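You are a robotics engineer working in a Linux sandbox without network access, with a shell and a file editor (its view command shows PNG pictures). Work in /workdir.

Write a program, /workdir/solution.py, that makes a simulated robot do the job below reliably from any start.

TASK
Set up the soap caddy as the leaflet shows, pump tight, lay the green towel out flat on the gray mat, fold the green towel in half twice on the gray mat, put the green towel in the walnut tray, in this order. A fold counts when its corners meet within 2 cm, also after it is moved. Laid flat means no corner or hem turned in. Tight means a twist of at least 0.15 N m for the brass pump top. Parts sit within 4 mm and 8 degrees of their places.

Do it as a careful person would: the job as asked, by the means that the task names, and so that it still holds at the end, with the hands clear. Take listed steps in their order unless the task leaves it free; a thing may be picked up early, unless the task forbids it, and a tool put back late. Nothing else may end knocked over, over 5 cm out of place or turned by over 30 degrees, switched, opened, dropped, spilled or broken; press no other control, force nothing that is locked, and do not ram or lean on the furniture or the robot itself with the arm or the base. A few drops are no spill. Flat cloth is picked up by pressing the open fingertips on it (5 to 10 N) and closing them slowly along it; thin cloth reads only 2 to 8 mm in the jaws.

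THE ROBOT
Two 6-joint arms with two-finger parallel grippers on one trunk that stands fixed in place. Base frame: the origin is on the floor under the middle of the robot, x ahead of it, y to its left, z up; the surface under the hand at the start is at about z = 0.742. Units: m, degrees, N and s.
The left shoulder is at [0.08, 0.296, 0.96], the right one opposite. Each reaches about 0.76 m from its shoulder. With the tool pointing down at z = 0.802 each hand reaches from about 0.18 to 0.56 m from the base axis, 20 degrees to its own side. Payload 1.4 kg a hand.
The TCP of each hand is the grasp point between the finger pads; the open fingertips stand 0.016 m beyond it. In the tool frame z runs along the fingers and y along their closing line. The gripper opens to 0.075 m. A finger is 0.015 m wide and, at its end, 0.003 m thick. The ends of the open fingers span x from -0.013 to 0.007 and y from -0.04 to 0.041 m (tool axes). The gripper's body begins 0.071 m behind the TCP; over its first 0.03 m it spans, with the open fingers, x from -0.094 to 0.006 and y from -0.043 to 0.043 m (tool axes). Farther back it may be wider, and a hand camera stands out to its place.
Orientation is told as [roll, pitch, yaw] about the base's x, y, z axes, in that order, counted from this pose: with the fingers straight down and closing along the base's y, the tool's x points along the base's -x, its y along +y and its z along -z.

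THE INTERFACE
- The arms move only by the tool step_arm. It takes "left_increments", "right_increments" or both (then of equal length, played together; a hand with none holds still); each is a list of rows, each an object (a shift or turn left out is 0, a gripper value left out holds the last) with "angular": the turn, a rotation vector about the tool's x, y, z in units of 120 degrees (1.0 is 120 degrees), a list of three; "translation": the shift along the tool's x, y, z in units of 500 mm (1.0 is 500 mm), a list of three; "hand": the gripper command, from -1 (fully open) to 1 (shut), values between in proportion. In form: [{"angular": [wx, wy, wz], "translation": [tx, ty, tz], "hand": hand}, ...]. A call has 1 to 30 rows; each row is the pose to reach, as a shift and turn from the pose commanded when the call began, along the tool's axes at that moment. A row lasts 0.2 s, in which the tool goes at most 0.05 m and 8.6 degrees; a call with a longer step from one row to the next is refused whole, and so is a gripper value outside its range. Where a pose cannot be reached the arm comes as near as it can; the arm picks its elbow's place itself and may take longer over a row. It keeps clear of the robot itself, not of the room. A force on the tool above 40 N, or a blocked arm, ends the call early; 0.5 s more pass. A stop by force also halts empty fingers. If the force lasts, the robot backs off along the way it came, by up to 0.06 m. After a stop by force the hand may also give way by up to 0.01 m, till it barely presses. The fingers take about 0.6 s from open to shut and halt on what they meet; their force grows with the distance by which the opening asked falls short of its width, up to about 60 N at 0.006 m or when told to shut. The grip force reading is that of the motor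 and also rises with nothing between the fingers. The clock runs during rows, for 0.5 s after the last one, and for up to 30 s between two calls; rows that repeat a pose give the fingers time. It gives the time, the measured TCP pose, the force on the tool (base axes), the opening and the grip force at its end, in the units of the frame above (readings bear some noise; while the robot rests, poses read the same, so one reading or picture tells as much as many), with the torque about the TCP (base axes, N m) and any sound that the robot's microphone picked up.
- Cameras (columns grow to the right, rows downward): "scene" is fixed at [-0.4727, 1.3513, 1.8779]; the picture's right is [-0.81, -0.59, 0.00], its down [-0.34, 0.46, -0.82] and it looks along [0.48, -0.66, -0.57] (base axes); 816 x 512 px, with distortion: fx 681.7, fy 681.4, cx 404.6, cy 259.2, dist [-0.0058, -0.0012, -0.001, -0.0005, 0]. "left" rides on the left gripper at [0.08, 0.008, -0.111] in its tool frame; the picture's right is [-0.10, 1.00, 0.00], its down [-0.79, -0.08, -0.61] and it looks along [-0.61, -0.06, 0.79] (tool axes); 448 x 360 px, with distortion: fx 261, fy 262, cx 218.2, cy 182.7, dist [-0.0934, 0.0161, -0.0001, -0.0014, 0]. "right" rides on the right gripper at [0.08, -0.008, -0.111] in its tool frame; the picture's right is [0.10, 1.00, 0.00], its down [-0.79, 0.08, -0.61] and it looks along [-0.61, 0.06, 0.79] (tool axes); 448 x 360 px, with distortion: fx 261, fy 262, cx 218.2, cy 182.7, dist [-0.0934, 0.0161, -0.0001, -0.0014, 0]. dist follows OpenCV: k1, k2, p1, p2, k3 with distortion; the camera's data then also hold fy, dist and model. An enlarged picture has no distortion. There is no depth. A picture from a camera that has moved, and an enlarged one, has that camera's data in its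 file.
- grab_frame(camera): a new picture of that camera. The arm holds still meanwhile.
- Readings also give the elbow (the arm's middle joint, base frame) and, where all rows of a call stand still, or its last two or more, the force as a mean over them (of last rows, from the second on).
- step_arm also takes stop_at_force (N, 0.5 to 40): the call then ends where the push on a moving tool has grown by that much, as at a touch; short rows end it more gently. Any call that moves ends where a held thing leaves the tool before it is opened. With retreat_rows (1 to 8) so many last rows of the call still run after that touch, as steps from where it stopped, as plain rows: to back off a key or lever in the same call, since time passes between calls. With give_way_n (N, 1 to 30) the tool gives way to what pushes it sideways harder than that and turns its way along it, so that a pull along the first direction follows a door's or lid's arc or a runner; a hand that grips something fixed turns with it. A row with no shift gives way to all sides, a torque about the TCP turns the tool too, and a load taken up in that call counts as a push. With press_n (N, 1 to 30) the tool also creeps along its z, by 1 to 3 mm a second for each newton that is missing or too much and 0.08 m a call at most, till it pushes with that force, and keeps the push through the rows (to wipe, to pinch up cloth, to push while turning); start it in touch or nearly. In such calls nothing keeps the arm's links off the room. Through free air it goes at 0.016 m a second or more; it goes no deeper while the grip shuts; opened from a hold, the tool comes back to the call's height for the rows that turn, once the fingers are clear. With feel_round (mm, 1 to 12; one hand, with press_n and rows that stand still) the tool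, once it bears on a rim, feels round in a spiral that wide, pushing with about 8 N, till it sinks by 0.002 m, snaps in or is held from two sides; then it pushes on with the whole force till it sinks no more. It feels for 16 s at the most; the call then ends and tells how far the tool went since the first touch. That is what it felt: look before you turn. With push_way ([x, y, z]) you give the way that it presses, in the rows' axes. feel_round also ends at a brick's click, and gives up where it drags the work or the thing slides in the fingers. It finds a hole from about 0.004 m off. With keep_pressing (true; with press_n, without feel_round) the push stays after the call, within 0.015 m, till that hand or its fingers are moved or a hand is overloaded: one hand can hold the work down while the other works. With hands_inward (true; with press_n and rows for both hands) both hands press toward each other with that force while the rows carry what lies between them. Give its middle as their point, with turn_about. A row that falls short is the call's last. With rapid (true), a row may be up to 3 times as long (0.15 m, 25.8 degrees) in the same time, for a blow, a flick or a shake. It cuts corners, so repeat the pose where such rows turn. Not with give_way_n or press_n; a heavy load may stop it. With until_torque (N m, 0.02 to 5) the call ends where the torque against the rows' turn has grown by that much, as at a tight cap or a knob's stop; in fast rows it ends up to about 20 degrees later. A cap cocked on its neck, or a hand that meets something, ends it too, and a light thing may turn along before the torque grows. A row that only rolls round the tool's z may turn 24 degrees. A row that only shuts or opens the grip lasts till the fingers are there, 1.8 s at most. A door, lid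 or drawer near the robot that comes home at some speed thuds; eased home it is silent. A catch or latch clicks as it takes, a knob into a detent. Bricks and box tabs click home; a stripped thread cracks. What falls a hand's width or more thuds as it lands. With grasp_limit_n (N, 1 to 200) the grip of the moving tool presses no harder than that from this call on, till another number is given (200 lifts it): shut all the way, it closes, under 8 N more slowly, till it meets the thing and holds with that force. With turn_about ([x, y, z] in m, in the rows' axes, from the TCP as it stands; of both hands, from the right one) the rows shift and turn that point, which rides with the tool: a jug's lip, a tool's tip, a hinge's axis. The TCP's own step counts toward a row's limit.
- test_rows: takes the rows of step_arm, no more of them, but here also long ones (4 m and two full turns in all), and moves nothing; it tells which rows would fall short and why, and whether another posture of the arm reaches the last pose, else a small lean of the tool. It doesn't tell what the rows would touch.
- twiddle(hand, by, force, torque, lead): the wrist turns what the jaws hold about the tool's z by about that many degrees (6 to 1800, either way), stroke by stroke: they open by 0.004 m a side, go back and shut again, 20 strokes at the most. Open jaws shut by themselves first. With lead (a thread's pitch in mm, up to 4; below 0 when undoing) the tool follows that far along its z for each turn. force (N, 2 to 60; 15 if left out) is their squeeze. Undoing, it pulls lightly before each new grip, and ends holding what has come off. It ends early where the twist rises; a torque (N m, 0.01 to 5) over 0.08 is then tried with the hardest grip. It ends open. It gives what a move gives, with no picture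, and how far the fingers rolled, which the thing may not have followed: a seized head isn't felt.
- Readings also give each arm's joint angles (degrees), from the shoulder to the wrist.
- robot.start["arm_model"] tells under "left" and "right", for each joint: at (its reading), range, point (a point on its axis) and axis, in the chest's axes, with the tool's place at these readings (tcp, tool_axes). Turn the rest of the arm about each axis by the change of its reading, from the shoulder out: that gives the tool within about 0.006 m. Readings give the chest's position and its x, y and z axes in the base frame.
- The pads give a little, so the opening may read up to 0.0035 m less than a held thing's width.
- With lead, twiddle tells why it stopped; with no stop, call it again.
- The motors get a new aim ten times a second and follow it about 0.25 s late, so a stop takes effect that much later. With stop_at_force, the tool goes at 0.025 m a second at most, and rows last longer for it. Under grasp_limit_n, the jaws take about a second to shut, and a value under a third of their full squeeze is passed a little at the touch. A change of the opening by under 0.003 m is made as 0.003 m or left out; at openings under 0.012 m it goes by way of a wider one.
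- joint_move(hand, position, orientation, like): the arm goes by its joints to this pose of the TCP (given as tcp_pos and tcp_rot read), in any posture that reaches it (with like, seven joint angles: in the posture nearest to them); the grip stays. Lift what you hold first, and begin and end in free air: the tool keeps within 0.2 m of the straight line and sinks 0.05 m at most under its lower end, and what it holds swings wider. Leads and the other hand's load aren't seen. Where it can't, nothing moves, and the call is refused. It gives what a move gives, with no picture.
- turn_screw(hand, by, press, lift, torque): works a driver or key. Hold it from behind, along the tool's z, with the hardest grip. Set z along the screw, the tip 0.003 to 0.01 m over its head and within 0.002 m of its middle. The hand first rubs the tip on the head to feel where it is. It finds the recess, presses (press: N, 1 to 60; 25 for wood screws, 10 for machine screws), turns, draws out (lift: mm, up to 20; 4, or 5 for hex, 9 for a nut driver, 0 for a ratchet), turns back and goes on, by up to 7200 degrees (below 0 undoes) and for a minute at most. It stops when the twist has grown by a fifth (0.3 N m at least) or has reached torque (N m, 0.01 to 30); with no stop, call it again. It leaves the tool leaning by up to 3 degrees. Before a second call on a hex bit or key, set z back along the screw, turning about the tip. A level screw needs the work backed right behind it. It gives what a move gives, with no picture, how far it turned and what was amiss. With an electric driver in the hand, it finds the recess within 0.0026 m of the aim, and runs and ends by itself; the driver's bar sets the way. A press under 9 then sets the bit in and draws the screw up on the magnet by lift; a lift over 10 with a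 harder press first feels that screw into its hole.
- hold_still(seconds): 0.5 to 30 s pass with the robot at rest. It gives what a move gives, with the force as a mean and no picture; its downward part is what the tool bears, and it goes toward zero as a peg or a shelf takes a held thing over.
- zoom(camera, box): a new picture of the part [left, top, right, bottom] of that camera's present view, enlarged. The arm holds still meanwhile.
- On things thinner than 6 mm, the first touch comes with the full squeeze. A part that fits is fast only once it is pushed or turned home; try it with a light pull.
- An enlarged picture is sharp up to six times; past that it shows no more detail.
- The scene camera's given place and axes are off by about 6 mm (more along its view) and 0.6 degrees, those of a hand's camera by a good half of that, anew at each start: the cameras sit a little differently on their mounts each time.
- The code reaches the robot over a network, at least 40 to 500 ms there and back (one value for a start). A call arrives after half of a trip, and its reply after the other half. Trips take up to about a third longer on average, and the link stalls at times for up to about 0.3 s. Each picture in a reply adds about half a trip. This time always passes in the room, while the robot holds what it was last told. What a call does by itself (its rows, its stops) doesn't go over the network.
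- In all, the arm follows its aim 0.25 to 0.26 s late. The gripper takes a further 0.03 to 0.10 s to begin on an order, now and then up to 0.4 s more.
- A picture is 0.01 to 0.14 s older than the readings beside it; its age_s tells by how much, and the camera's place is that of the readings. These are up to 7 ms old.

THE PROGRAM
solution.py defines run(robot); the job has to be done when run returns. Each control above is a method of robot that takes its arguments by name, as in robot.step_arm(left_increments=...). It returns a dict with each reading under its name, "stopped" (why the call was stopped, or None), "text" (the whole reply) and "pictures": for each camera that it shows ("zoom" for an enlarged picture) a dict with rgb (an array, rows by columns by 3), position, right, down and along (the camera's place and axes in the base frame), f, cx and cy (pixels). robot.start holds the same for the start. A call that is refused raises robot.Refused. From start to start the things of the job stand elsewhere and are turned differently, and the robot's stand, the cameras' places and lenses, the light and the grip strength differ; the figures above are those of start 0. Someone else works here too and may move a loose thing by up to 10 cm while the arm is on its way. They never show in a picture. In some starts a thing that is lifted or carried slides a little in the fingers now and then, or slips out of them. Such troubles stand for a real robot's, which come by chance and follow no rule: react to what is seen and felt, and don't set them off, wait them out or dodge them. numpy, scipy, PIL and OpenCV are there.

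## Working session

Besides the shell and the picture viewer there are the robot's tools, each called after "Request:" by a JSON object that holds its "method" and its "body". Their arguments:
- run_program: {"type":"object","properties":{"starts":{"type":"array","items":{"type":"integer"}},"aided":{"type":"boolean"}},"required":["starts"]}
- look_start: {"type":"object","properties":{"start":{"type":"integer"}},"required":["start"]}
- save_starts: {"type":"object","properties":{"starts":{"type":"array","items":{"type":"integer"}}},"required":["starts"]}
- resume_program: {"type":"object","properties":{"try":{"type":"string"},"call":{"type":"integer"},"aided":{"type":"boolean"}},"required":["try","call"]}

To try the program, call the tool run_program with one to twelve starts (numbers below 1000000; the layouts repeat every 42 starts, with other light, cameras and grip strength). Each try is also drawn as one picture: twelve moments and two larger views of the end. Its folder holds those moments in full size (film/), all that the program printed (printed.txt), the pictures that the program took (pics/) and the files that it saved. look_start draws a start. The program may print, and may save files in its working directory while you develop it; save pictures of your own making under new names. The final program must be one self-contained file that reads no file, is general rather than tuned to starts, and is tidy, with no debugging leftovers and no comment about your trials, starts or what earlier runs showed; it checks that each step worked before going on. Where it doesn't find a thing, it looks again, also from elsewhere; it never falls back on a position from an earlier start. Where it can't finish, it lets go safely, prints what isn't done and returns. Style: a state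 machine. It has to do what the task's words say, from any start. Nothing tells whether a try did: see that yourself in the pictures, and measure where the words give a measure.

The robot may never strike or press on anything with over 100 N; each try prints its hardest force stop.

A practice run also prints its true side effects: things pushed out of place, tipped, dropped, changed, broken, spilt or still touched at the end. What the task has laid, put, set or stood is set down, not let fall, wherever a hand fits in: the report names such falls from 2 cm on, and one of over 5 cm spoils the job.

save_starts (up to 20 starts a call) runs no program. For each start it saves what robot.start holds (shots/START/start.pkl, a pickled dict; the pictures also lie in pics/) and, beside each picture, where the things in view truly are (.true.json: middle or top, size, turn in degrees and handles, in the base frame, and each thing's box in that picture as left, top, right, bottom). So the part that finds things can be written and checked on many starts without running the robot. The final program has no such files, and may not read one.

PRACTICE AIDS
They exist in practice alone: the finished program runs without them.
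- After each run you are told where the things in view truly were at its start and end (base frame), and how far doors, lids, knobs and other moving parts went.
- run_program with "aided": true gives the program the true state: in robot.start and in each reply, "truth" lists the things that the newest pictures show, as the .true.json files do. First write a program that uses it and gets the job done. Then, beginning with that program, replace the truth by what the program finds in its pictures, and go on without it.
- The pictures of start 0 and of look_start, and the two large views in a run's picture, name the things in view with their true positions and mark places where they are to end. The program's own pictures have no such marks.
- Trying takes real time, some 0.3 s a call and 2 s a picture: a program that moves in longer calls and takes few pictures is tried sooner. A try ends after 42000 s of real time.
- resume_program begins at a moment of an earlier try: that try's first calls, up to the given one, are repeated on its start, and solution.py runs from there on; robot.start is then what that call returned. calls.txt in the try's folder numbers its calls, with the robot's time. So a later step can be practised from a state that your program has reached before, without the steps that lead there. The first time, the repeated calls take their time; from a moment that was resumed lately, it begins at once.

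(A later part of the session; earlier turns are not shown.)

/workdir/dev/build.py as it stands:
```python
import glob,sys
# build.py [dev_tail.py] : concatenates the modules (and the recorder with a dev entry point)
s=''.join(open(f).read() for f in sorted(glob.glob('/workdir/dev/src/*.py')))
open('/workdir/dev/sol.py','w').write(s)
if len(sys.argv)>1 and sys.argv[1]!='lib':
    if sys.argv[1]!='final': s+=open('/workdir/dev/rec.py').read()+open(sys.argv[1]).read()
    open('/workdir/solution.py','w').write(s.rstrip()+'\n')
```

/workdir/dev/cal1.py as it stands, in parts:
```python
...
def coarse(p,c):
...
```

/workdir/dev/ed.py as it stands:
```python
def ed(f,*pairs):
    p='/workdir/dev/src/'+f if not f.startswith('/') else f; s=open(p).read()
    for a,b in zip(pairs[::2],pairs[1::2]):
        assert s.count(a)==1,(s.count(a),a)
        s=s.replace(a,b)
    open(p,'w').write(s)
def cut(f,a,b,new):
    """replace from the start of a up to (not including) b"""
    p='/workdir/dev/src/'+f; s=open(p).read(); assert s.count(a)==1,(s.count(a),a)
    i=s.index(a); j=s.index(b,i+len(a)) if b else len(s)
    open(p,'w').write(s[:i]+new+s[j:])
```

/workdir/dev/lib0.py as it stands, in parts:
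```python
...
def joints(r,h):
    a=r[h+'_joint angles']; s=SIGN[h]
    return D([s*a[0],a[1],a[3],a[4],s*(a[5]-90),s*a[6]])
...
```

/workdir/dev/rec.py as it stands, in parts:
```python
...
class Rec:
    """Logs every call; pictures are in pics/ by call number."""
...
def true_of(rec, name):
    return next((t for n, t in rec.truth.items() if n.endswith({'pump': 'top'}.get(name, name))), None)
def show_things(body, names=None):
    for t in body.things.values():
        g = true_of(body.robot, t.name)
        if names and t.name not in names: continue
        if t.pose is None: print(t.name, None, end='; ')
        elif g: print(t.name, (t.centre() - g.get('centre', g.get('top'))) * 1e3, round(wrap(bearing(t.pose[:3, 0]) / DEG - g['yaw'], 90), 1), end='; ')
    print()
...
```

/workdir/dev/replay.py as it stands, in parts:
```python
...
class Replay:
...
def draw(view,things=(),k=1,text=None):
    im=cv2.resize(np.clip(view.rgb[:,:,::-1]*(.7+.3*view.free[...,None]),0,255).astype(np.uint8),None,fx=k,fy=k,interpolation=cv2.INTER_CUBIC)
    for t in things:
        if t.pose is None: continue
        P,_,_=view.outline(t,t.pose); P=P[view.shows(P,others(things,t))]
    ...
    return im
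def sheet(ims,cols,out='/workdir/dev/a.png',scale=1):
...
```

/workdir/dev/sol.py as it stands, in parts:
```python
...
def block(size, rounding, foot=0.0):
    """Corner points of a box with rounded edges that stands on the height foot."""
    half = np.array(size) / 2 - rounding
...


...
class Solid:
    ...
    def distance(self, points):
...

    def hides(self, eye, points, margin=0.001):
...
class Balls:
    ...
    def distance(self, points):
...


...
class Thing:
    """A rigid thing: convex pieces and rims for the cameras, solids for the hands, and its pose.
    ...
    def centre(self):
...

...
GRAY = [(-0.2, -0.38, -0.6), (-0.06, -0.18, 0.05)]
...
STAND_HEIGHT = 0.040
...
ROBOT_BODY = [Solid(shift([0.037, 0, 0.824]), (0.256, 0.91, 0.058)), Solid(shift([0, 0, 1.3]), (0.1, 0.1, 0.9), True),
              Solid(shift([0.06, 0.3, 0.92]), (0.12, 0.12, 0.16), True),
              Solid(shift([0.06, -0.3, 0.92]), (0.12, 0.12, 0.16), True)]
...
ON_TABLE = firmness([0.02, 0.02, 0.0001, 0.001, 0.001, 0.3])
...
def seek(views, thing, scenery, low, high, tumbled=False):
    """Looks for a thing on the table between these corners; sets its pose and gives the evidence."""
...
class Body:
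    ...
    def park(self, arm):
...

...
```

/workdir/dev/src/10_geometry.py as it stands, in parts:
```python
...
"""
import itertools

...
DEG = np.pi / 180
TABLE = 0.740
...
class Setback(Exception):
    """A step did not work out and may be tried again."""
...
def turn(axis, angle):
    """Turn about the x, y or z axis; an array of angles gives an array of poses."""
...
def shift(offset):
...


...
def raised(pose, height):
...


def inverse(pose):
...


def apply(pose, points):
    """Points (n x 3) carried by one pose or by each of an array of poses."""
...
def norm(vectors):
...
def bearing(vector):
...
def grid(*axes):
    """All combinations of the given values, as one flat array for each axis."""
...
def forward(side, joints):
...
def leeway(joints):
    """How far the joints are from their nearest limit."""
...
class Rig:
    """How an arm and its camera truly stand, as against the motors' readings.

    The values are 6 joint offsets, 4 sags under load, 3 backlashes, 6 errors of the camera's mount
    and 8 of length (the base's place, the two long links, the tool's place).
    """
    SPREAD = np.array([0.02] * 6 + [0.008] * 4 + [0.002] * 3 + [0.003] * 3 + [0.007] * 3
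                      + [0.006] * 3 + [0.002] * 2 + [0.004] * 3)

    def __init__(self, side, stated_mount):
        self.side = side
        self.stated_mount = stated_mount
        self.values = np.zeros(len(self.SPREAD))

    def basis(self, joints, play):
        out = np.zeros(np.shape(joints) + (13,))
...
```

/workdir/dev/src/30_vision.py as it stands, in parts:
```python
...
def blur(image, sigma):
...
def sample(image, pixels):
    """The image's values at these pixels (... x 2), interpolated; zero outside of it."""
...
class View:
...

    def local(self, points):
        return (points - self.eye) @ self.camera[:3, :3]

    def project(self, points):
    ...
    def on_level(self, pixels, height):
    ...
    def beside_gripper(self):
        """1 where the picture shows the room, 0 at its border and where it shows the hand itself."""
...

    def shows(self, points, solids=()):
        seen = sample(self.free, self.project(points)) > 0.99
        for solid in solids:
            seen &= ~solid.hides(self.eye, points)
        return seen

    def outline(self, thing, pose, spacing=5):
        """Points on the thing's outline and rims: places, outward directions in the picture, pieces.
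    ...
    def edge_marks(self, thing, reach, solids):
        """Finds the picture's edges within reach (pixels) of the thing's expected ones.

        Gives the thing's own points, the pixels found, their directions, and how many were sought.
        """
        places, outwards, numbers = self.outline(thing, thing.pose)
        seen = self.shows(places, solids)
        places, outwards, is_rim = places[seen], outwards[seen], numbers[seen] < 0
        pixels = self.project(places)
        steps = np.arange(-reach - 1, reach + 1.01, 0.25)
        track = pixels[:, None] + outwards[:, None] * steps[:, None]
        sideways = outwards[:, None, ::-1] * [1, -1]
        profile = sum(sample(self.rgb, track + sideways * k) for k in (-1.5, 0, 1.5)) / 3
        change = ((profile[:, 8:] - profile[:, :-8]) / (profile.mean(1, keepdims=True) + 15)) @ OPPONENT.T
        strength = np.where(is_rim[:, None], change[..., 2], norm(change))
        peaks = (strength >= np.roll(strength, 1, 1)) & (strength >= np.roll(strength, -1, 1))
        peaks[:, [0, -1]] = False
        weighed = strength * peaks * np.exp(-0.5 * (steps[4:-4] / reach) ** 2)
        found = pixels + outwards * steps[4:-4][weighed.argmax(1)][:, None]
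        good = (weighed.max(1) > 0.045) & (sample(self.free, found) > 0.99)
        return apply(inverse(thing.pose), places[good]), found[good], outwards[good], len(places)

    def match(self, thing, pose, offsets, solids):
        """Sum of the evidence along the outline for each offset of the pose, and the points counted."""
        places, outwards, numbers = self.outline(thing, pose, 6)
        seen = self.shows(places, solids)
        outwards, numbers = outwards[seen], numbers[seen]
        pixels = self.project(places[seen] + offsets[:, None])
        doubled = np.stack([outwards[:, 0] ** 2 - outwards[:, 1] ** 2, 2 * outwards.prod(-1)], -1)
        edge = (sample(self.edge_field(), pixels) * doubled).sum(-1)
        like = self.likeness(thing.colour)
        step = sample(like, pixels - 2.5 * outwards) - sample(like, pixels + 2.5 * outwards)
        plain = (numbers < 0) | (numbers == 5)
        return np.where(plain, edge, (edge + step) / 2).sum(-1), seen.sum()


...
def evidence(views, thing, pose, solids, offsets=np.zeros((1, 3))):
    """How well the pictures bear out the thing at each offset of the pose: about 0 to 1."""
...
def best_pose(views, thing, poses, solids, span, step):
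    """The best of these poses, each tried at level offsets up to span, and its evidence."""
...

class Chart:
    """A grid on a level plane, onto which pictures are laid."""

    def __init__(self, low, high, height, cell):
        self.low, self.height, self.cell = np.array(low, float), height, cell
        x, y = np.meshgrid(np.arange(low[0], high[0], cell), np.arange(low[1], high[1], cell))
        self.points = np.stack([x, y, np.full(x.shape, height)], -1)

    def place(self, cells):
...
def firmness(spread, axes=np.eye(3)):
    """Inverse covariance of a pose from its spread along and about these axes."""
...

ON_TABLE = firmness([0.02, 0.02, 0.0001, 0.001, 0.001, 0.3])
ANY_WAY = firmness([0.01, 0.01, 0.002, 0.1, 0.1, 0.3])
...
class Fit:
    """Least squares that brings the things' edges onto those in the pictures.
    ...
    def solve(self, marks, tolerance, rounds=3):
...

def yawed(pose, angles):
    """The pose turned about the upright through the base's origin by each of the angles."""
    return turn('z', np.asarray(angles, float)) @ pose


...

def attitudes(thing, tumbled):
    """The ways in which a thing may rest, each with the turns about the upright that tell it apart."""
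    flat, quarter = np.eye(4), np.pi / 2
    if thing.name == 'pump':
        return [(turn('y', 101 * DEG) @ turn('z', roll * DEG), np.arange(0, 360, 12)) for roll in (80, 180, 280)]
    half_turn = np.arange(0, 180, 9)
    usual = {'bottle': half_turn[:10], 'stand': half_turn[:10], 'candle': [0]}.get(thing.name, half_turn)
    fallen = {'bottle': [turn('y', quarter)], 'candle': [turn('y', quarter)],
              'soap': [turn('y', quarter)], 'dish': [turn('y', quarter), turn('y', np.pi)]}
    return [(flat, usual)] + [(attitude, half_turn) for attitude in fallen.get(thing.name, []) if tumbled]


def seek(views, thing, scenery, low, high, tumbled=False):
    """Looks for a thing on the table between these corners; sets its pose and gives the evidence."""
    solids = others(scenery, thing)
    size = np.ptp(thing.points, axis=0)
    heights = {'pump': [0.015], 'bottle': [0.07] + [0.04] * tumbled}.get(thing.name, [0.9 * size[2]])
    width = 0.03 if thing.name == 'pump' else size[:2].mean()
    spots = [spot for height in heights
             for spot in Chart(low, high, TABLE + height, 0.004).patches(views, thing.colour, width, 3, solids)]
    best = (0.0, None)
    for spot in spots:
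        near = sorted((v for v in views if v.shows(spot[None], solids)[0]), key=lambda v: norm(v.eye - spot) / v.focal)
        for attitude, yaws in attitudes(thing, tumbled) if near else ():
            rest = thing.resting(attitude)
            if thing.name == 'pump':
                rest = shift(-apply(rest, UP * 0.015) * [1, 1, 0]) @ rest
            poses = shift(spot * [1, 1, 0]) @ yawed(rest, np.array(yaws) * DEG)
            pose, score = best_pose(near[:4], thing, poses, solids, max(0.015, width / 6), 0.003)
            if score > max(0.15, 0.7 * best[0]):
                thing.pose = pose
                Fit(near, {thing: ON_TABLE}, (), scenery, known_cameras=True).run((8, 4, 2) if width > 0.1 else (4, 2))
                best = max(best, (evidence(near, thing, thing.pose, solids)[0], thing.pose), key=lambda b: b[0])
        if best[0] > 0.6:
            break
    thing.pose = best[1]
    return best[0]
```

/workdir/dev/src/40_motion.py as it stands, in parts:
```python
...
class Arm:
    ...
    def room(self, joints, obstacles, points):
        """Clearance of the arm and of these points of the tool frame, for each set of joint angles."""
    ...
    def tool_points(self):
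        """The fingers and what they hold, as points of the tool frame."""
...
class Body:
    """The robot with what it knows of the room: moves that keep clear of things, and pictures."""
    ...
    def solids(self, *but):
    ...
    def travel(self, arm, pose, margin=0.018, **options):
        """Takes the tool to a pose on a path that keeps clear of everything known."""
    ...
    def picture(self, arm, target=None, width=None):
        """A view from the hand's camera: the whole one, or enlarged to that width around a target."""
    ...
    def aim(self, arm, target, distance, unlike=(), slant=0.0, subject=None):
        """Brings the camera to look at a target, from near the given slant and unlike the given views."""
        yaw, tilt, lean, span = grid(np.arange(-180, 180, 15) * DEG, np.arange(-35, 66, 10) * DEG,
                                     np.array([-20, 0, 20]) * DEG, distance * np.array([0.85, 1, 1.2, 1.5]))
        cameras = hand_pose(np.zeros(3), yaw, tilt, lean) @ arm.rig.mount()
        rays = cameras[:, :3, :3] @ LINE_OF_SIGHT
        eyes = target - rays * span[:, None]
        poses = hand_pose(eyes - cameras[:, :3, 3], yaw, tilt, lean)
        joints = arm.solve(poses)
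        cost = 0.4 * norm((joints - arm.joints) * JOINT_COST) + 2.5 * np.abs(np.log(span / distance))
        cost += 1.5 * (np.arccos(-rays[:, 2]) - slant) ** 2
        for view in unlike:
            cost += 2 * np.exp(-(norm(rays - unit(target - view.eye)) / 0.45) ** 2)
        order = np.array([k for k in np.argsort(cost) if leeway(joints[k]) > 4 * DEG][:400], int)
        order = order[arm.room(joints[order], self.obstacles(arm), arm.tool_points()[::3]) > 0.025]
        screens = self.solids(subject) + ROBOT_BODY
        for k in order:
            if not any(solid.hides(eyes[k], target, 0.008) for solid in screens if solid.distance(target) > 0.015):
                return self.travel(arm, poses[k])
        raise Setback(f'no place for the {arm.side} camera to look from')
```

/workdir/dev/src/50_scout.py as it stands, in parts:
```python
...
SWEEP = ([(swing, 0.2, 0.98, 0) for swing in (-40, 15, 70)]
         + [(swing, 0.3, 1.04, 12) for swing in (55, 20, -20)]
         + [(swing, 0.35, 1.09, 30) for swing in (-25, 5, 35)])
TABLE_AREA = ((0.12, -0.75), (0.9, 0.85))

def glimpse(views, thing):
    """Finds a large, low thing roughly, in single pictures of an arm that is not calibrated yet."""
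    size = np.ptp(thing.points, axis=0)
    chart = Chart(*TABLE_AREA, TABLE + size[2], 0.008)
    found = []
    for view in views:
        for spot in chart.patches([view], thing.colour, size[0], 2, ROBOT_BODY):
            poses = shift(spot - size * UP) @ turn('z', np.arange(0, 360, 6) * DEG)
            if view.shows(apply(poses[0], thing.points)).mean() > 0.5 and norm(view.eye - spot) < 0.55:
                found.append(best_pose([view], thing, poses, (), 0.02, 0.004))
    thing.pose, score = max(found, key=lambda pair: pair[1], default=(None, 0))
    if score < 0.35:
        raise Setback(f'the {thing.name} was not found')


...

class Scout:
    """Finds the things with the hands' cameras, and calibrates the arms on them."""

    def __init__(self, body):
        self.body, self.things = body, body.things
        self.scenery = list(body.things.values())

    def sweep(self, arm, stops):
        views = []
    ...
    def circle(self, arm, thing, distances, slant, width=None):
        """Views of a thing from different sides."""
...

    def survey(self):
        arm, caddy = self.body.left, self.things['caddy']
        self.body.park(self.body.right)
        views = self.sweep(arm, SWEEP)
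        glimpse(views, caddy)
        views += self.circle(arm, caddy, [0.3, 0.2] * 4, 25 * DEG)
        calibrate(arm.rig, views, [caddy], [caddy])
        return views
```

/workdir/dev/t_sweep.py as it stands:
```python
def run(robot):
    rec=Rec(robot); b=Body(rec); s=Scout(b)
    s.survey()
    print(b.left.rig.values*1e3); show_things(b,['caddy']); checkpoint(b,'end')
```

```bash
cd /workdir/dev; python - <<'E'
from ed import *
ed('10_geometry.py','import itertools','import copy\nimport itertools')
ed('30_vision.py',
'''    def local(self, points):''','''    def coarse(self):
        """The same view in a third of its size."""
        small = copy.copy(self)
        small.rgb, small.hue, small.free = (blur(image, 1.0)[::3, ::3] for image in (self.rgb, self.hue, self.free))
        small.focal, small.middle, small.cache = self.focal / 3, self.middle / 3, {}
        return small

    def local(self, points):''',
'''        seen = self.shows(places, solids)
        outwards, numbers = outwards[seen], numbers[seen]
        pixels = self.project(places[seen] + offsets[:, None])
''','''        seen = self.in_sight(places, solids)
        outwards, numbers = outwards[seen], numbers[seen]
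        pixels = self.project(places[seen] + offsets[:, None])
        free = sample(self.free, pixels) > 0.9
''',
'''        return np.where(plain, edge, (edge + step) / 2).sum(-1), seen.sum()''',
'''        return (np.where(plain, edge, (edge + step) / 2) * free).sum(-1), free.sum(-1)''',
'''    def shows(self, points, solids=()):
        seen = sample(self.free, self.project(points)) > 0.99
        for solid in solids:
            seen &= ~solid.hides(self.eye, points)
        return seen
''','''    def in_sight(self, points, solids):
        seen = np.ones(points.shape[:-1], bool)
        for solid in solids:
            seen &= ~solid.hides(self.eye, points)
        return seen

    def shows(self, points, solids=()):
        return (sample(self.free, self.project(points)) > 0.99) & self.in_sight(points, solids)
''')
cut('30_vision.py','def yawed(','def attitudes(','''def scan(views, thing, middles, yaws, solids):
    """The best pose of a large thing that stands within 0.08 of any of the middles, and its evidence."""
    rough = [view.coarse() for view in views]
    poses = raised(turn('z', yaws), TABLE)
    tries = [best_pose(rough, thing, shift(middle * [1, 1, 0]) @ poses, solids, 0.08, 0.01) for middle in middles]
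    finer = turn('z', np.arange(-2, 3) * 2 * DEG)
    tries = [best_pose(views, thing, pose @ finer, solids, 0.009, 0.003) for pose, _ in ranked(tries)[:3]]
    return ranked(tries + [(None, 0.0)])[0]


def calibrate(rig, views, anchors, loose):
    """First calibration of an arm, from the things that show in its still unsure pictures.

    The anchors are sought in each picture by itself; those among them that are loose may move too.
    """
    marks = []
    for view, thing in itertools.product(views, anchors):
        yaws = bearing(thing.pose[:3, 0]) + np.arange(-12, 13, 6) * DEG
        pose, score = scan([view], thing, [thing.centre()], yaws, ROBOT_BODY)
        if score > 0.35:
            places, outwards, _ = view.outline(thing, pose, 20)
            seen = view.shows(places)
            marks.append((view, thing, apply(inverse(pose), places[seen]), view.project(places[seen]), outwards[seen]))
    if len(marks) < 4:
        raise Setback(f'the {rig.side} camera found too little to calibrate on')
    fit = Fit(views, {thing: UNSURE for thing in loose}, [t for t in anchors if t not in loose], anchors, [rig])
    for tolerance in (20, 5, 2):
        fit.solve(marks, tolerance)
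    for view in views:
        view.free = view.beside_gripper()
    fit.run((6, 4, 2))


''')
ed('30_vision.py','yawed(rest, np.array(yaws) * DEG)',"turn('z', np.array(yaws) * DEG) @ rest",
'ON_TABLE = firm','UNSURE = firmness([0.1, 0.1, 0.0001, 0.001, 0.001, 0.5])\nON_TABLE = firm',
'class Chart:','''def ranked(tries):
    return sorted(tries, key=lambda pair: -pair[1])


class Chart:''')
cut('40_motion.py','        order = np.array([k for k in np.argsort(cost)',"        raise Setback(f'no place for the",'''        order = np.argsort(cost)
        obstacles, points = self.obstacles(arm), arm.tool_points()[::3]
        screens = [solid for solid in self.solids(subject) + ROBOT_BODY if solid.distance(target) > 0.015]
        for batch in np.array_split(order[leeway(joints[order]) > 4 * DEG], 8):
            for k in batch[arm.room(joints[batch], obstacles, points) > 0.025]:
                if not any(solid.hides(eyes[k], target, 0.008) for solid in screens):
                    return self.travel(arm, poses[k])
''')
cut('50_scout.py','def glimpse(','class Scout','''TILES = np.stack(grid(np.arange(0.3, 0.8, 0.15), np.arange(-0.6, 0.7, 0.15), [TABLE]), -1)


def glimpse(views, thing):
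    """Finds a large thing roughly, in single pictures of an arm that is not calibrated yet."""
    tries = []
    for view in views:
        middles = TILES[norm(TILES - view.on_level([224, 70], TABLE)) < 0.2]
        tries.append(scan([view], thing, middles, np.arange(0, 360, 10) * DEG, ROBOT_BODY))
    thing.pose, score = ranked(tries)[0]
    if score < 0.35:
        raise Setback(f'the {thing.name} was not found')


''')
ed('50_scout.py','glimpse(views, caddy)','glimpse(views[:6], caddy)','0.85))\n\n\nTILES','0.85))\nTILES')
E
python build.py t_sweep.py; cat > o1.py <<'E'
exec(open('/workdir/dev/replay.py').read())
R=Replay('011_start19'); b=Body(Rec(R)); s=Scout(b)
V=[b.picture(b.left) for _ in range(9)]
_scan=scan
def scan(*a):
    r=_scan(*a); print(r[0][:2,3]*1e3,round(bearing(r[0][:3,0])/DEG),round(r[1],2)); return r
t=time.time(); glimpse(V[:6],b.things['caddy']); print(time.time()-t); show_things(b,['caddy'])
c=b.things['caddy']; calibrate(b.left.rig,V,[c],[c]);print(time.time()-t); show_things(b,['caddy'])
E
export OMP_NUM_THREADS=1; python o1.py
```

```text
[247. 210.] -170 0.07
[351. 473.] 4 0.65
[360. 510.] 6 0.71
[380. 490.] 6 0.72
[364. 463.] 6 0.82
[689. 213.] -92 0.28
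4.224202871322632
caddy [14.  3.  0.] 6.0; 
[370. 433.] 14 0.16
[351. 473.] 8 0.77
[361. 510.] 6 0.71
[381. 490.] 6 0.73
[364. 463.] 6 0.82
[358. 384.] 22 0.13
[275. 374.] -10 0.0
[444. 374.] 16 0.04
[414. 552.] 16 0.19
4.7500221729278564
caddy [-10.1  12.8  -0. ] 0.7; 
```

```bash
cd /workdir/dev; python - <<'E'
from ed import *
cut('50_scout.py','    def survey(self):',None,'''    def find(self, views, thing, area=TABLE_AREA, tumbled=False):
        """Sets the pose of a thing from these views, or clears it; gives the evidence."""
        solids = self.body.solids(thing) + ROBOT_BODY
        if np.ptp(thing.points) > 0.15:
            thing.pose, score = scan(views, thing, TILES, np.arange(-21, 22, 7) * DEG, solids)
        else:
            score = seek(views, thing, self.scenery, *area, tumbled)
        stand = self.things['stand']
        if thing.name == 'pump' and stand.pose is not None:
            poses = raised(stand.pose, STAND_HEIGHT) @ turn('z', np.arange(0, 360, 10) * DEG)
            thing.pose, score = ranked([(thing.pose, score), best_pose(views, thing, poses, solids, 0.03, 0.003)])[0]
        if score < 0.15:
            thing.pose = None
        return score

    def survey(self):
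        arm, caddy = self.body.left, self.things['caddy']
        self.body.park(self.body.right)
        views = self.sweep(arm, SWEEP)
        glimpse(views[:6], caddy)
        views += self.circle(arm, caddy, [0.3, 0.22] * 4, 25 * DEG)
        calibrate(arm.rig, views, [caddy], [caddy])
        for name in ('leaflet', 'mat'):
            print(name, round(self.find(views[:len(SWEEP)], self.things[name]), 2), end=' ')
        for name in ('bottle', 'candle', 'stand', 'dish', 'soap', 'pump'):
            print(name, round(self.find(views, self.things[name]), 2), end=' ')
        known = [thing for thing in self.scenery if thing.pose is not None]
        loose = {thing: ON_TABLE for thing in known if thing.name not in ('pump', 'leaflet')}
        Fit(views, loose, (), known, [arm.rig]).run((6, 3, 2))
        return views


''')
E
python build.py t_sweep.py; sed -i "s/show_things(b,\['caddy'\])/show_things(b)/" t_sweep.py; python build.py t_sweep.py
```

```text
(no output)
```

Request:
{"method": "run_program", "body": {"starts": [23], "aided": true}}

```text
start 23: the program ran to its end; ended at 53 s after 35 calls; force stops 0; side effects: none; picture: runs/012_start23/film.png
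truly, at the start (base frame, m): square soap bottle middle [0.37, 0.43, 0.785], turned -94.0 degrees; votive candle middle [0.291, 0.359, 0.765], turned -90.0 degrees; soap dish middle [0.349, 0.523, 0.749], turned 69.0 degrees; guest soap middle [0.272, 0.303, 0.751], turned 0.0 degrees; brass pump top middle [0.483, 0.42, 0.785], turned -140.0 degrees; green towel middle [0.607, -0.347, 0.76], its own corners [[0.611, -0.243, 0.743], [0.551, -0.343, 0.743], [0.516, -0.474, 0.75], [0.694, -0.274, 0.743]], 38% lying open; gray mat top [0.405, 0.005, 0.742], turned -90.0 degrees; walnut tray top [0.352, -0.376, 0.746], turned -98.0 degrees; pump stand middle [0.458, 0.438, 0.76], turned -99.0 degrees; marble soap caddy middle [0.4, 0.31, 0.751], turned -90.0 degrees; walnut tray middle [0.352, -0.376, 0.751], turned -98.0 degrees
truly, at the end (base frame, m): square soap bottle middle [0.37, 0.43, 0.785], turned -94.0 degrees; votive candle middle [0.291, 0.359, 0.765], turned -90.0 degrees; soap dish middle [0.349, 0.523, 0.749], turned 69.0 degrees; guest soap middle [0.272, 0.303, 0.751], turned 0.0 degrees; brass pump top middle [0.483, 0.42, 0.785], turned -140.0 degrees; green towel middle [0.607, -0.347, 0.76], its own corners [[0.611, -0.243, 0.743], [0.551, -0.343, 0.743], [0.516, -0.474, 0.75], [0.694, -0.274, 0.743]], 38% lying open; gray mat top [0.405, 0.005, 0.742], turned -90.0 degrees; walnut tray top [0.352, -0.376, 0.746], turned -98.0 degrees; marble soap caddy middle [0.4, 0.31, 0.751], turned -90.0 degrees; pump stand middle [0.458, 0.438, 0.76], turned -99.0 degrees; walnut tray middle [0.352, -0.376, 0.751], turned -98.0 degrees; soap caddy leaflet middle [0.675, 0.305, 0.873], turned -78.0 degrees
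leaflet 0.54 mat 0.9 bottle 0.7 candle 0.84 stand 0.6 dish 0.78 soap 0.62 pump 0.64 [-0.4 -5.3  1.8 22.6 -2.7 -9.4  3.9  2.5  4.7 -3.  -1.7 -0.9  0.4 -3.2 -1.5 -2.9 -5.2  0.1  1.  -0.3 -0.1  1.4  0.3  1.4  1.5 -0.1 -0.2]
mat [-7.2 -0.9 -1. ] -0.0; caddy [-6.6 -0.3 -0.1] 0.0; bottle [-5.8  0.5  0.3] 0.1; candle [-7.1 -0.4 -0. ] -4.6; dish [-6.8  0.7  0.1] -0.4; soap [-6.8 -0.6  0.1] -0.2; stand [-6.1 -0.5  0. ] -0.2; pump [-7.1 -1.6 -0.5] 10.8; tray None; leaflet [-51.2  -8.4  -1.4] 0.0; 
== end call 35 t=53 cpu=26
```

Request:
{"method": "run_program", "body": {"starts": [19,39,36,30,15], "aided": true}}

```text
start 19: the program ran to its end; ended at 48 s after 35 calls; force stops 0; side effects: none; picture: runs/013_start19/film.png
truly, at the start (base frame, m): square soap bottle middle [0.176, 0.631, 0.785], turned 9.0 degrees; votive candle middle [0.294, 0.575, 0.765], turned 88.0 degrees; soap dish middle [0.206, 0.536, 0.749], turned 12.0 degrees; guest soap middle [0.236, 0.412, 0.751], turned 1.0 degrees; brass pump top middle [0.351, 0.57, 0.759], turned -7.0 degrees; green towel middle [0.53, -0.187, 0.762], its own corners [[0.528, -0.093, 0.743], [0.472, -0.185, 0.743], [0.465, -0.245, 0.766], [0.588, -0.112, 0.743]], 33% lying open; gray mat top [0.355, 0.155, 0.742], turned -90.0 degrees; walnut tray top [0.294, -0.233, 0.746], turned -74.0 degrees; marble soap caddy middle [0.35, 0.46, 0.751], turned -90.0 degrees; walnut tray middle [0.294, -0.233, 0.751], turned -74.0 degrees; pump stand middle [0.399, 0.583, 0.76], turned -90.0 degrees
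truly, at the end (base frame, m): square soap bottle middle [0.176, 0.631, 0.785], turned 9.0 degrees; votive candle middle [0.294, 0.575, 0.765], turned 88.0 degrees; soap dish middle [0.206, 0.536, 0.749], turned 12.0 degrees; guest soap middle [0.236, 0.412, 0.751], turned 1.0 degrees; brass pump top middle [0.351, 0.57, 0.759], turned -7.0 degrees; green towel middle [0.53, -0.187, 0.762], its own corners [[0.528, -0.093, 0.743], [0.472, -0.185, 0.743], [0.465, -0.245, 0.766], [0.588, -0.112, 0.743]], 33% lying open; gray mat top [0.355, 0.155, 0.742], turned -90.0 degrees; walnut tray top [0.294, -0.233, 0.746], turned -74.0 degrees; marble soap caddy middle [0.35, 0.46, 0.751], turned -90.0 degrees; walnut tray middle [0.294, -0.233, 0.751], turned -74.0 degrees; pump stand middle [0.399, 0.583, 0.76], turned -90.0 degrees; soap caddy leaflet middle [0.695, 0.258, 0.873], turned -90.0 degrees
leaflet 0.66 mat 0.88 bottle 0.54 candle 0.81 stand 0.72 dish 0.82 soap 0.63 pump 0.61 [ -0.1  -3.2   6.9  41.5 -24.7  97.6   1.8   1.9   5.6   3.1  -1.7  -0.5  -0.6  -2.3   0.4   2.1  -0.7   0.7   2.9   0.5   0.1   1.    0.2   0.6   1.3   0.1  -0.6]
mat [-11.7   7.3  -1. ] 0.2; caddy [-12.4   8.1   0. ] 0.3; bottle [-14.    8.6   0. ] 0.1; candle [-12.7   8.   -0.1] 0.3; dish [-12.7   7.7  -0.2] -0.3; soap [-12.7   7.5   0. ] 0.2; stand [-12.5   8.5  -0. ] 0.0; pump [-12.6  10.   -3. ] 5.3; tray None; leaflet [-54.1   7.8  -1.4] 2.0; 
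== end call 35 t=48 cpu=25

start 39: the program ran to its end; ended at 58 s after 35 calls; force stops 0; side effects: none; picture: runs/013_start39/film.png
truly, at the start (base frame, m): square soap bottle middle [0.229, 0.662, 0.785], turned -5.0 degrees; votive candle middle [0.221, 0.473, 0.765], turned -93.0 degrees; soap dish middle [0.242, 0.585, 0.749], turned -12.0 degrees; guest soap middle [0.21, 0.4, 0.751], turned 13.0 degrees; brass pump top middle [0.505, 0.511, 0.759], turned -128.0 degrees; green towel middle [0.548, -0.214, 0.759], its own corners [[0.513, -0.127, 0.743], [0.497, -0.239, 0.743], [0.525, -0.322, 0.765], [0.603, -0.108, 0.743]], 34% lying open; gray mat top [0.355, 0.155, 0.742], turned -90.0 degrees; walnut tray top [0.32, -0.202, 0.746], turned -85.0 degrees; marble soap caddy middle [0.35, 0.46, 0.751], turned -90.0 degrees; walnut tray middle [0.32, -0.202, 0.751], turned -85.0 degrees; pump stand middle [0.491, 0.474, 0.76], turned -113.0 degrees
truly, at the end (base frame, m): square soap bottle middle [0.229, 0.662, 0.785], turned -5.0 degrees; votive candle middle [0.221, 0.473, 0.765], turned -93.0 degrees; soap dish middle [0.242, 0.585, 0.749], turned -12.0 degrees; guest soap middle [0.21, 0.4, 0.751], turned 13.0 degrees; brass pump top middle [0.505, 0.511, 0.759], turned -128.0 degrees; green towel middle [0.548, -0.214, 0.759], its own corners [[0.513, -0.127, 0.743], [0.497, -0.239, 0.743], [0.525, -0.322, 0.765], [0.603, -0.108, 0.743]], 34% lying open; gray mat top [0.355, 0.155, 0.742], turned -90.0 degrees; walnut tray top [0.32, -0.202, 0.746], turned -85.0 degrees; marble soap caddy middle [0.35, 0.46, 0.751], turned -90.0 degrees; pump stand middle [0.491, 0.474, 0.76], turned -113.0 degrees; walnut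 tray middle [0.32, -0.202, 0.751], turned -85.0 degrees; soap caddy leaflet middle [0.699, 0.286, 0.873], turned -95.0 degrees
leaflet 0.64 mat 0.8 bottle 0.48 candle 0.87 stand 0.73 dish 0.81 soap 0.59 pump 0.65 [ -1.2  -8.9   8.5  39.7 -11.1  15.8   4.7   2.2   5.6  -0.9  -2.2  -0.3  -0.1   3.4   2.2   2.9   1.7  -0.9  -1.4   0.7   0.3   0.7   0.1   0.8   1.9  -0.   -0.1]
mat [-12.6   1.7  -1. ] 0.0; caddy [-12.    2.1  -0. ] 0.0; bottle [-12.3   4.1   0. ] 0.1; candle [-11.9   2.7  -0.1] 2.6; dish [-12.    2.3   0. ] 0.2; soap [-12.6   2.2   0.1] -0.8; stand [-11.7   1.5  -0. ] -0.6; pump [-9.2  2.4 -2.9] 4.5; tray None; leaflet [-54.3   3.6  -1.4] 0.0; 
== end call 35 t=57 cpu=26

start 36: the program ran to its end; ended at 46 s after 35 calls; force stops 0; side effects: none; picture: runs/013_start36/film.png
truly, at the start (base frame, m): square soap bottle middle [0.458, 0.564, 0.785], turned -78.0 degrees; votive candle middle [0.304, 0.376, 0.765], turned -90.0 degrees; soap dish middle [0.313, 0.466, 0.749], turned -21.0 degrees; guest soap middle [0.324, 0.317, 0.751], turned -1.0 degrees; brass pump top middle [0.707, 0.431, 0.755], turned -150.0 degrees; green towel middle [0.613, -0.348, 0.759], its own corners [[0.642, -0.263, 0.743], [0.561, -0.337, 0.743], [0.553, -0.39, 0.783], [0.707, -0.274, 0.743]], 34% lying open; gray mat top [0.455, 0.055, 0.742], turned -90.0 degrees; walnut tray top [0.379, -0.308, 0.746], turned -85.0 degrees; pump stand middle [0.499, 0.483, 0.76], turned -90.0 degrees; walnut tray middle [0.379, -0.308, 0.751], turned -85.0 degrees; marble soap caddy middle [0.45, 0.36, 0.751], turned -90.0 degrees
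truly, at the end (base frame, m): square soap bottle middle [0.458, 0.564, 0.785], turned -78.0 degrees; votive candle middle [0.304, 0.376, 0.765], turned -90.0 degrees; soap dish middle [0.313, 0.466, 0.749], turned -21.0 degrees; guest soap middle [0.324, 0.317, 0.751], turned -1.0 degrees; brass pump top middle [0.707, 0.431, 0.755], turned -150.0 degrees; green towel middle [0.613, -0.348, 0.759], its own corners [[0.642, -0.263, 0.743], [0.561, -0.337, 0.743], [0.553, -0.39, 0.783], [0.707, -0.274, 0.743]], 34% lying open; gray mat top [0.455, 0.055, 0.742], turned -90.0 degrees; walnut tray top [0.379, -0.308, 0.746], turned -85.0 degrees; marble soap caddy middle [0.45, 0.36, 0.751], turned -90.0 degrees; pump stand middle [0.499, 0.483, 0.76], turned -90.0 degrees; walnut tray middle [0.379, -0.308, 0.751], turned -85.0 degrees
leaflet 0.58 mat 0.9 bottle 0.66 candle 0.86 stand 0.69 dish 0.83 soap 0.72 pump 0.59 [-0.4 -6.   1.4 -8.3 24.1  2.5  4.2 -1.5  4.3 -4.4 -2.4 -1.1 -1.4  3.2 -1.9  1.9 -4.6 -2.6 -2.1 -0.4 -0.3 -0.2  0.8  0.6  0.9 -0.  -1. ]
mat [-0.3 -5.3 -1. ] -0.5; caddy [ 2.7 -4.4 -0. ] -0.4; bottle [ 5.9 -3.7  0.1] -1.0; candle [ 2.2 -3.4 -0.1] -5.2; dish [ 3.3 -2.4 -0.1] -0.9; soap [ 2.  -3.5  0. ] -0.2; stand [ 4.2 -4.4  0. ] -0.9; pump [ 2.9 -6.1  1.1] -0.2; tray None; leaflet [-38.7 -12.   -1.4] 1.0; 
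== end call 35 t=46 cpu=26

start 30: the program ran to its end; ended at 58 s after 35 calls; force stops 0; side effects: none; picture: runs/013_start30/film.png
truly, at the start (base frame, m): square soap bottle middle [0.461, 0.659, 0.785], turned -119.0 degrees; votive candle middle [0.306, 0.636, 0.765], turned -6.0 degrees; soap dish middle [0.315, 0.554, 0.749], turned 0.0 degrees; guest soap middle [0.308, 0.441, 0.751], turned -32.0 degrees; brass pump top middle [0.6, 0.509, 0.755], turned 55.0 degrees; green towel middle [0.595, -0.207, 0.757], its own corners [[0.562, -0.124, 0.746], [0.517, -0.233, 0.743], [0.583, -0.356, 0.743], [0.702, -0.163, 0.743]], 41% lying open; gray mat top [0.455, 0.155, 0.742], turned -90.0 degrees; walnut tray top [0.424, -0.212, 0.746], turned -92.0 degrees; marble soap caddy middle [0.45, 0.46, 0.751], turned -90.0 degrees; walnut tray middle [0.424, -0.212, 0.751], turned -92.0 degrees; pump stand middle [0.499, 0.583, 0.76], turned -90.0 degrees
truly, at the end (base frame, m): square soap bottle middle [0.461, 0.659, 0.785], turned -119.0 degrees; votive candle middle [0.306, 0.636, 0.765], turned -6.0 degrees; soap dish middle [0.315, 0.554, 0.749], turned 0.0 degrees; guest soap middle [0.308, 0.441, 0.751], turned -32.0 degrees; brass pump top middle [0.6, 0.509, 0.755], turned 55.0 degrees; green towel middle [0.595, -0.207, 0.757], its own corners [[0.562, -0.124, 0.746], [0.517, -0.233, 0.743], [0.583, -0.356, 0.743], [0.702, -0.163, 0.743]], 41% lying open; gray mat top [0.455, 0.155, 0.742], turned -90.0 degrees; walnut tray top [0.424, -0.212, 0.746], turned -92.0 degrees; marble soap caddy middle [0.45, 0.46, 0.751], turned -90.0 degrees; walnut tray middle [0.424, -0.212, 0.751], turned -92.0 degrees; pump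 stand middle [0.499, 0.583, 0.76], turned -90.0 degrees; soap caddy leaflet middle [0.783, 0.29, 0.873], turned -82.0 degrees
leaflet 0.65 mat 0.88 bottle 0.54 candle 0.81 stand 0.72 dish 0.81 soap 0.59 pump 0.68 [ -0.3 -13.    8.1  73.1 -25.4   8.    9.2   1.    4.3  -2.   -1.8  -1.1  -1.1  -1.4   0.3   2.3  -3.5  -3.2  -1.9   0.3   0.2  -0.2   0.5   1.9   2.5   0.2   0.6]
mat [-18.6   4.5  -1. ] 0.1; caddy [-18.5   5.4  -0. ] 0.1; bottle [-17.3   7.1   0.1] 0.1; candle [-18.9   6.5   0. ] -5.9; dish [-18.8   5.9   0.1] -0.3; soap [-18.6   5.3   0.1] 0.2; stand [-18.1   5.9   0. ] -0.1; pump [-17.8   5.4   1. ] -1.3; tray None; leaflet [-59.7   2.   -1.4] 1.0; 
== end call 35 t=58 cpu=27

start 15: the program ran to its end; ended at 56 s after 35 calls; force stops 0; side effects: none; picture: runs/013_start15/film.png
truly, at the start (base frame, m): square soap bottle middle [0.415, 0.508, 0.785], turned -51.0 degrees; votive candle middle [0.362, 0.348, 0.765], turned -99.0 degrees; soap dish middle [0.395, 0.423, 0.749], turned 3.0 degrees; guest soap middle [0.379, 0.26, 0.751], turned 2.0 degrees; brass pump top middle [0.642, 0.376, 0.757], turned -52.0 degrees; green towel middle [0.644, -0.403, 0.76], its own corners [[0.646, -0.315, 0.743], [0.584, -0.401, 0.743], [0.584, -0.457, 0.765], [0.714, -0.323, 0.743]], 35% lying open; gray mat top [0.505, 0.005, 0.742], turned -90.0 degrees; walnut tray top [0.433, -0.364, 0.746], turned -105.0 degrees; marble soap caddy middle [0.5, 0.31, 0.751], turned -90.0 degrees; walnut tray middle [0.433, -0.364, 0.751], turned -105.0 degrees
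truly, at the end (base frame, m): square soap bottle middle [0.415, 0.508, 0.785], turned -51.0 degrees; votive candle middle [0.362, 0.348, 0.765], turned -99.0 degrees; soap dish middle [0.395, 0.423, 0.749], turned 3.0 degrees; guest soap middle [0.379, 0.26, 0.751], turned 2.0 degrees; brass pump top middle [0.642, 0.376, 0.757], turned -52.0 degrees; green towel middle [0.644, -0.403, 0.76], its own corners [[0.646, -0.315, 0.743], [0.584, -0.401, 0.743], [0.584, -0.457, 0.765], [0.714, -0.323, 0.743]], 35% lying open; gray mat top [0.505, 0.005, 0.742], turned -90.0 degrees; walnut tray top [0.433, -0.364, 0.746], turned -105.0 degrees; marble soap caddy middle [0.5, 0.31, 0.751], turned -90.0 degrees; walnut tray middle [0.433, -0.364, 0.751], turned -105.0 degrees; pump stand middle [0.676, 0.353, 0.76], turned -65.0 degrees
leaflet 0.62 mat 0.88 bottle 0.57 candle 0.86 stand 0.62 dish 0.75 soap 0.7 pump 0.67 [ -0.1  -3.6  -5.5 -21.1 -22.8 -66.2   3.8  -0.6   1.3  -3.9  -2.3  -0.4  -1.2  -0.7  -0.7   5.5   0.9  -2.6  -3.3   0.2  -0.1  -1.1   1.3   0.5   1.2  -0.1  -1.2]
mat [10.3  1.5 -1. ] 0.5; caddy [ 8.   2.3 -0. ] 0.5; bottle [6.3 2.8 0.1] -0.2; candle [ 7.1  0.7 -0.1] 13.4; dish [ 6.5  2.  -0.2] 0.5; soap [8.4 1.1 0. ] -0.0; stand [ 8.4  3.3 -0. ] 0.5; pump [ 8.5  4.4 -0.9] 2.6; tray None; leaflet [-28.1   4.   -1.4] 0.0; 
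== end call 35 t=56 cpu=26
```

```bash
cd /workdir/dev; python - <<'E'
from ed import *
ed('10_geometry.py','''[0.02] * 6 + [0.008] * 4 + [0.002] * 3 + [0.003] * 3 + [0.007] * 3
                      + [0.006] * 3''','''[0.01] * 3 + [0.05] * 3 + [0.006] * 4 + [0.002] * 3 + [0.003] * 3 + [0.006] * 3
                      + [0.015] * 3''')
E
python build.py; cat > o1.py <<'E'
exec(open('/workdir/dev/replay.py').read())
for run in sys.argv[1:]:
    R=Replay(run); b=Body(Rec(R)); s=Scout(b); q0=b.left.joints
    V=s.survey(); print('\n',run,b.left.rig.values*1e3); show_things(b,['caddy','mat'])
    print('start displacement',(b.left.pose(q0)-forward('left',q0))[:3,3]*1e3,'slack',np.std([v.slack for v in V],0)*1e3)
    off=b.things['caddy'].centre()-true_of(b.robot,'caddy')['centre']
    p=Thing('plate',GRAY,[block((0.256,0.91,0.058),0.001)],[]); p.pose=shift([.037,0,.795]+off)
    Fit(V,{p:firmness([.02,.02,.02,1e-4,1e-4,.02])},(),[],known_cameras=True).run((12,8,4,2)); print('plate',(p.pose[:3,3]-off)*1e3,bearing(p.pose[:3,0])/DEG)
    for v in V: v.cache={}
    pickle.dump((V,b.things,b.robot.truth),open(f'/tmp/sv_{run}.pkl','wb'))
sheet([draw(v,[p,*b.things.values()]) for v in V[:9]+V[9:12]],4,scale=.85)
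E
export OMP_NUM_THREADS=1; (python o1.py 013_start15 013_start36 013_start30 > /tmp/o1.txt &  python o1.py 012_start23 013_start39 013_start19; wait; cat /tmp/o1.txt) | grep -v ^leaflet
```

```text
 012_start23 [-0.  -3.9  0.8 24.4 -2.7 -9.8  3.1  1.7  4.3 -2.8 -1.7 -0.8  0.4 -3.2 -1.5 -2.9 -5.2 -0.1  1.3  0.8  0.   0.7  0.5  1.2  1.4 -0.1 -0.3]
mat [-5.9 -0.6 -1. ] -0.0; caddy [-5.4 -0.1 -0.1] 0.0; 
start displacement [-4.9 -4.1  1.5] slack [0.9 0.6 0.5 1.2 2.  1. ]
plate [ 41.6  -0.  801.1] -0.16987187091108558
 013_start39 [ -0.4  -6.5   3.7  44.5 -11.4  16.4   3.4   1.6   4.7  -1.2  -2.4  -0.6  -0.    3.4   2.2   2.9   1.8  -0.6  -2.1   2.    0.5  -1.1   0.3   0.2   1.8   0.   -0.3]
mat [-11.2   2.1  -1. ] 0.1; caddy [-10.8   2.6  -0. ] 0.1; 
start displacement [-7.7 -8.1  0.2] slack [0.9 0.7 0.5 1.  1.6 0.9]
plate [ 39.5   4.3 798. ] 0.2025931937142295
 013_start19 [  0.1  -2.3   2.3  46.9 -24.8 101.7   1.3   1.2   5.    2.8  -1.8  -0.6  -0.4  -2.5   0.3   2.2  -0.8   2.7   0.3   1.4   0.2  -0.6   0.5   0.4   1.3  -0.1  -0.6]
mat [-10.8   7.5  -1. ] 0.2; caddy [-11.3   8.4   0. ] 0.2; 
start displacement [-11.5   9.1   2.3] slack [0.6 0.5 0.5 0.8 0.8 0.5]
plate [ 40.    0.7 797.2] 0.34468011202705756
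 013_start15 [  0.1  -2.   -2.9 -22.7 -23.  -68.4   2.9  -1.5   1.4  -3.6  -2.3  -0.4  -1.3  -0.6  -0.7   5.4   0.7  -3.6  -2.    0.4   0.2  -0.6   1.3   0.5   1.3   0.   -1. ]
mat [10.7  2.  -1. ] 0.5; caddy [ 8.2  2.7 -0. ] 0.6; 
start displacement [2.8 4.6 2.5] slack [0.9 0.6 0.5 1.4 2.4 1.4]
plate [ 37.   0. 795.] 0.0
 013_start36 [-0.  -4.3  0.3 -8.8 24.3  2.7  3.4 -1.   4.1 -4.  -2.4 -1.  -1.4  3.2 -1.9  1.9 -4.6 -2.4 -2.1 -0.7 -0.5 -0.2  1.   0.4  0.9 -0.  -0.9]
mat [-0.4 -5.4 -1. ] -0.4; caddy [ 2.5 -4.4 -0. ] -0.4; 
start displacement [ 4.1 -1.1  0.7] slack [1.1 1.1 0.7 1.3 2.  1.5]
plate [ 34.8   0.  797.1] -0.17543086467912866
 013_start30 [ -0.2  -8.4   1.   77.7 -24.    8.9   7.4   0.6   5.    0.3  -1.7   0.4  -1.3  -1.4   0.1   2.3  -4.4  -2.8  -1.6   1.1   1.   -1.1   0.7   2.2   2.2   0.1   1. ]
mat [-16.8   5.9  -1. ] 0.1; caddy [-16.4   6.8  -0. ] 0.1; 
start displacement [-18.5  -0.3   2.2] slack [1.5 1.  1.  1.9 2.2 1.6]
plate [ 36.1  -0.  796.1] 0.14033344111371812
```

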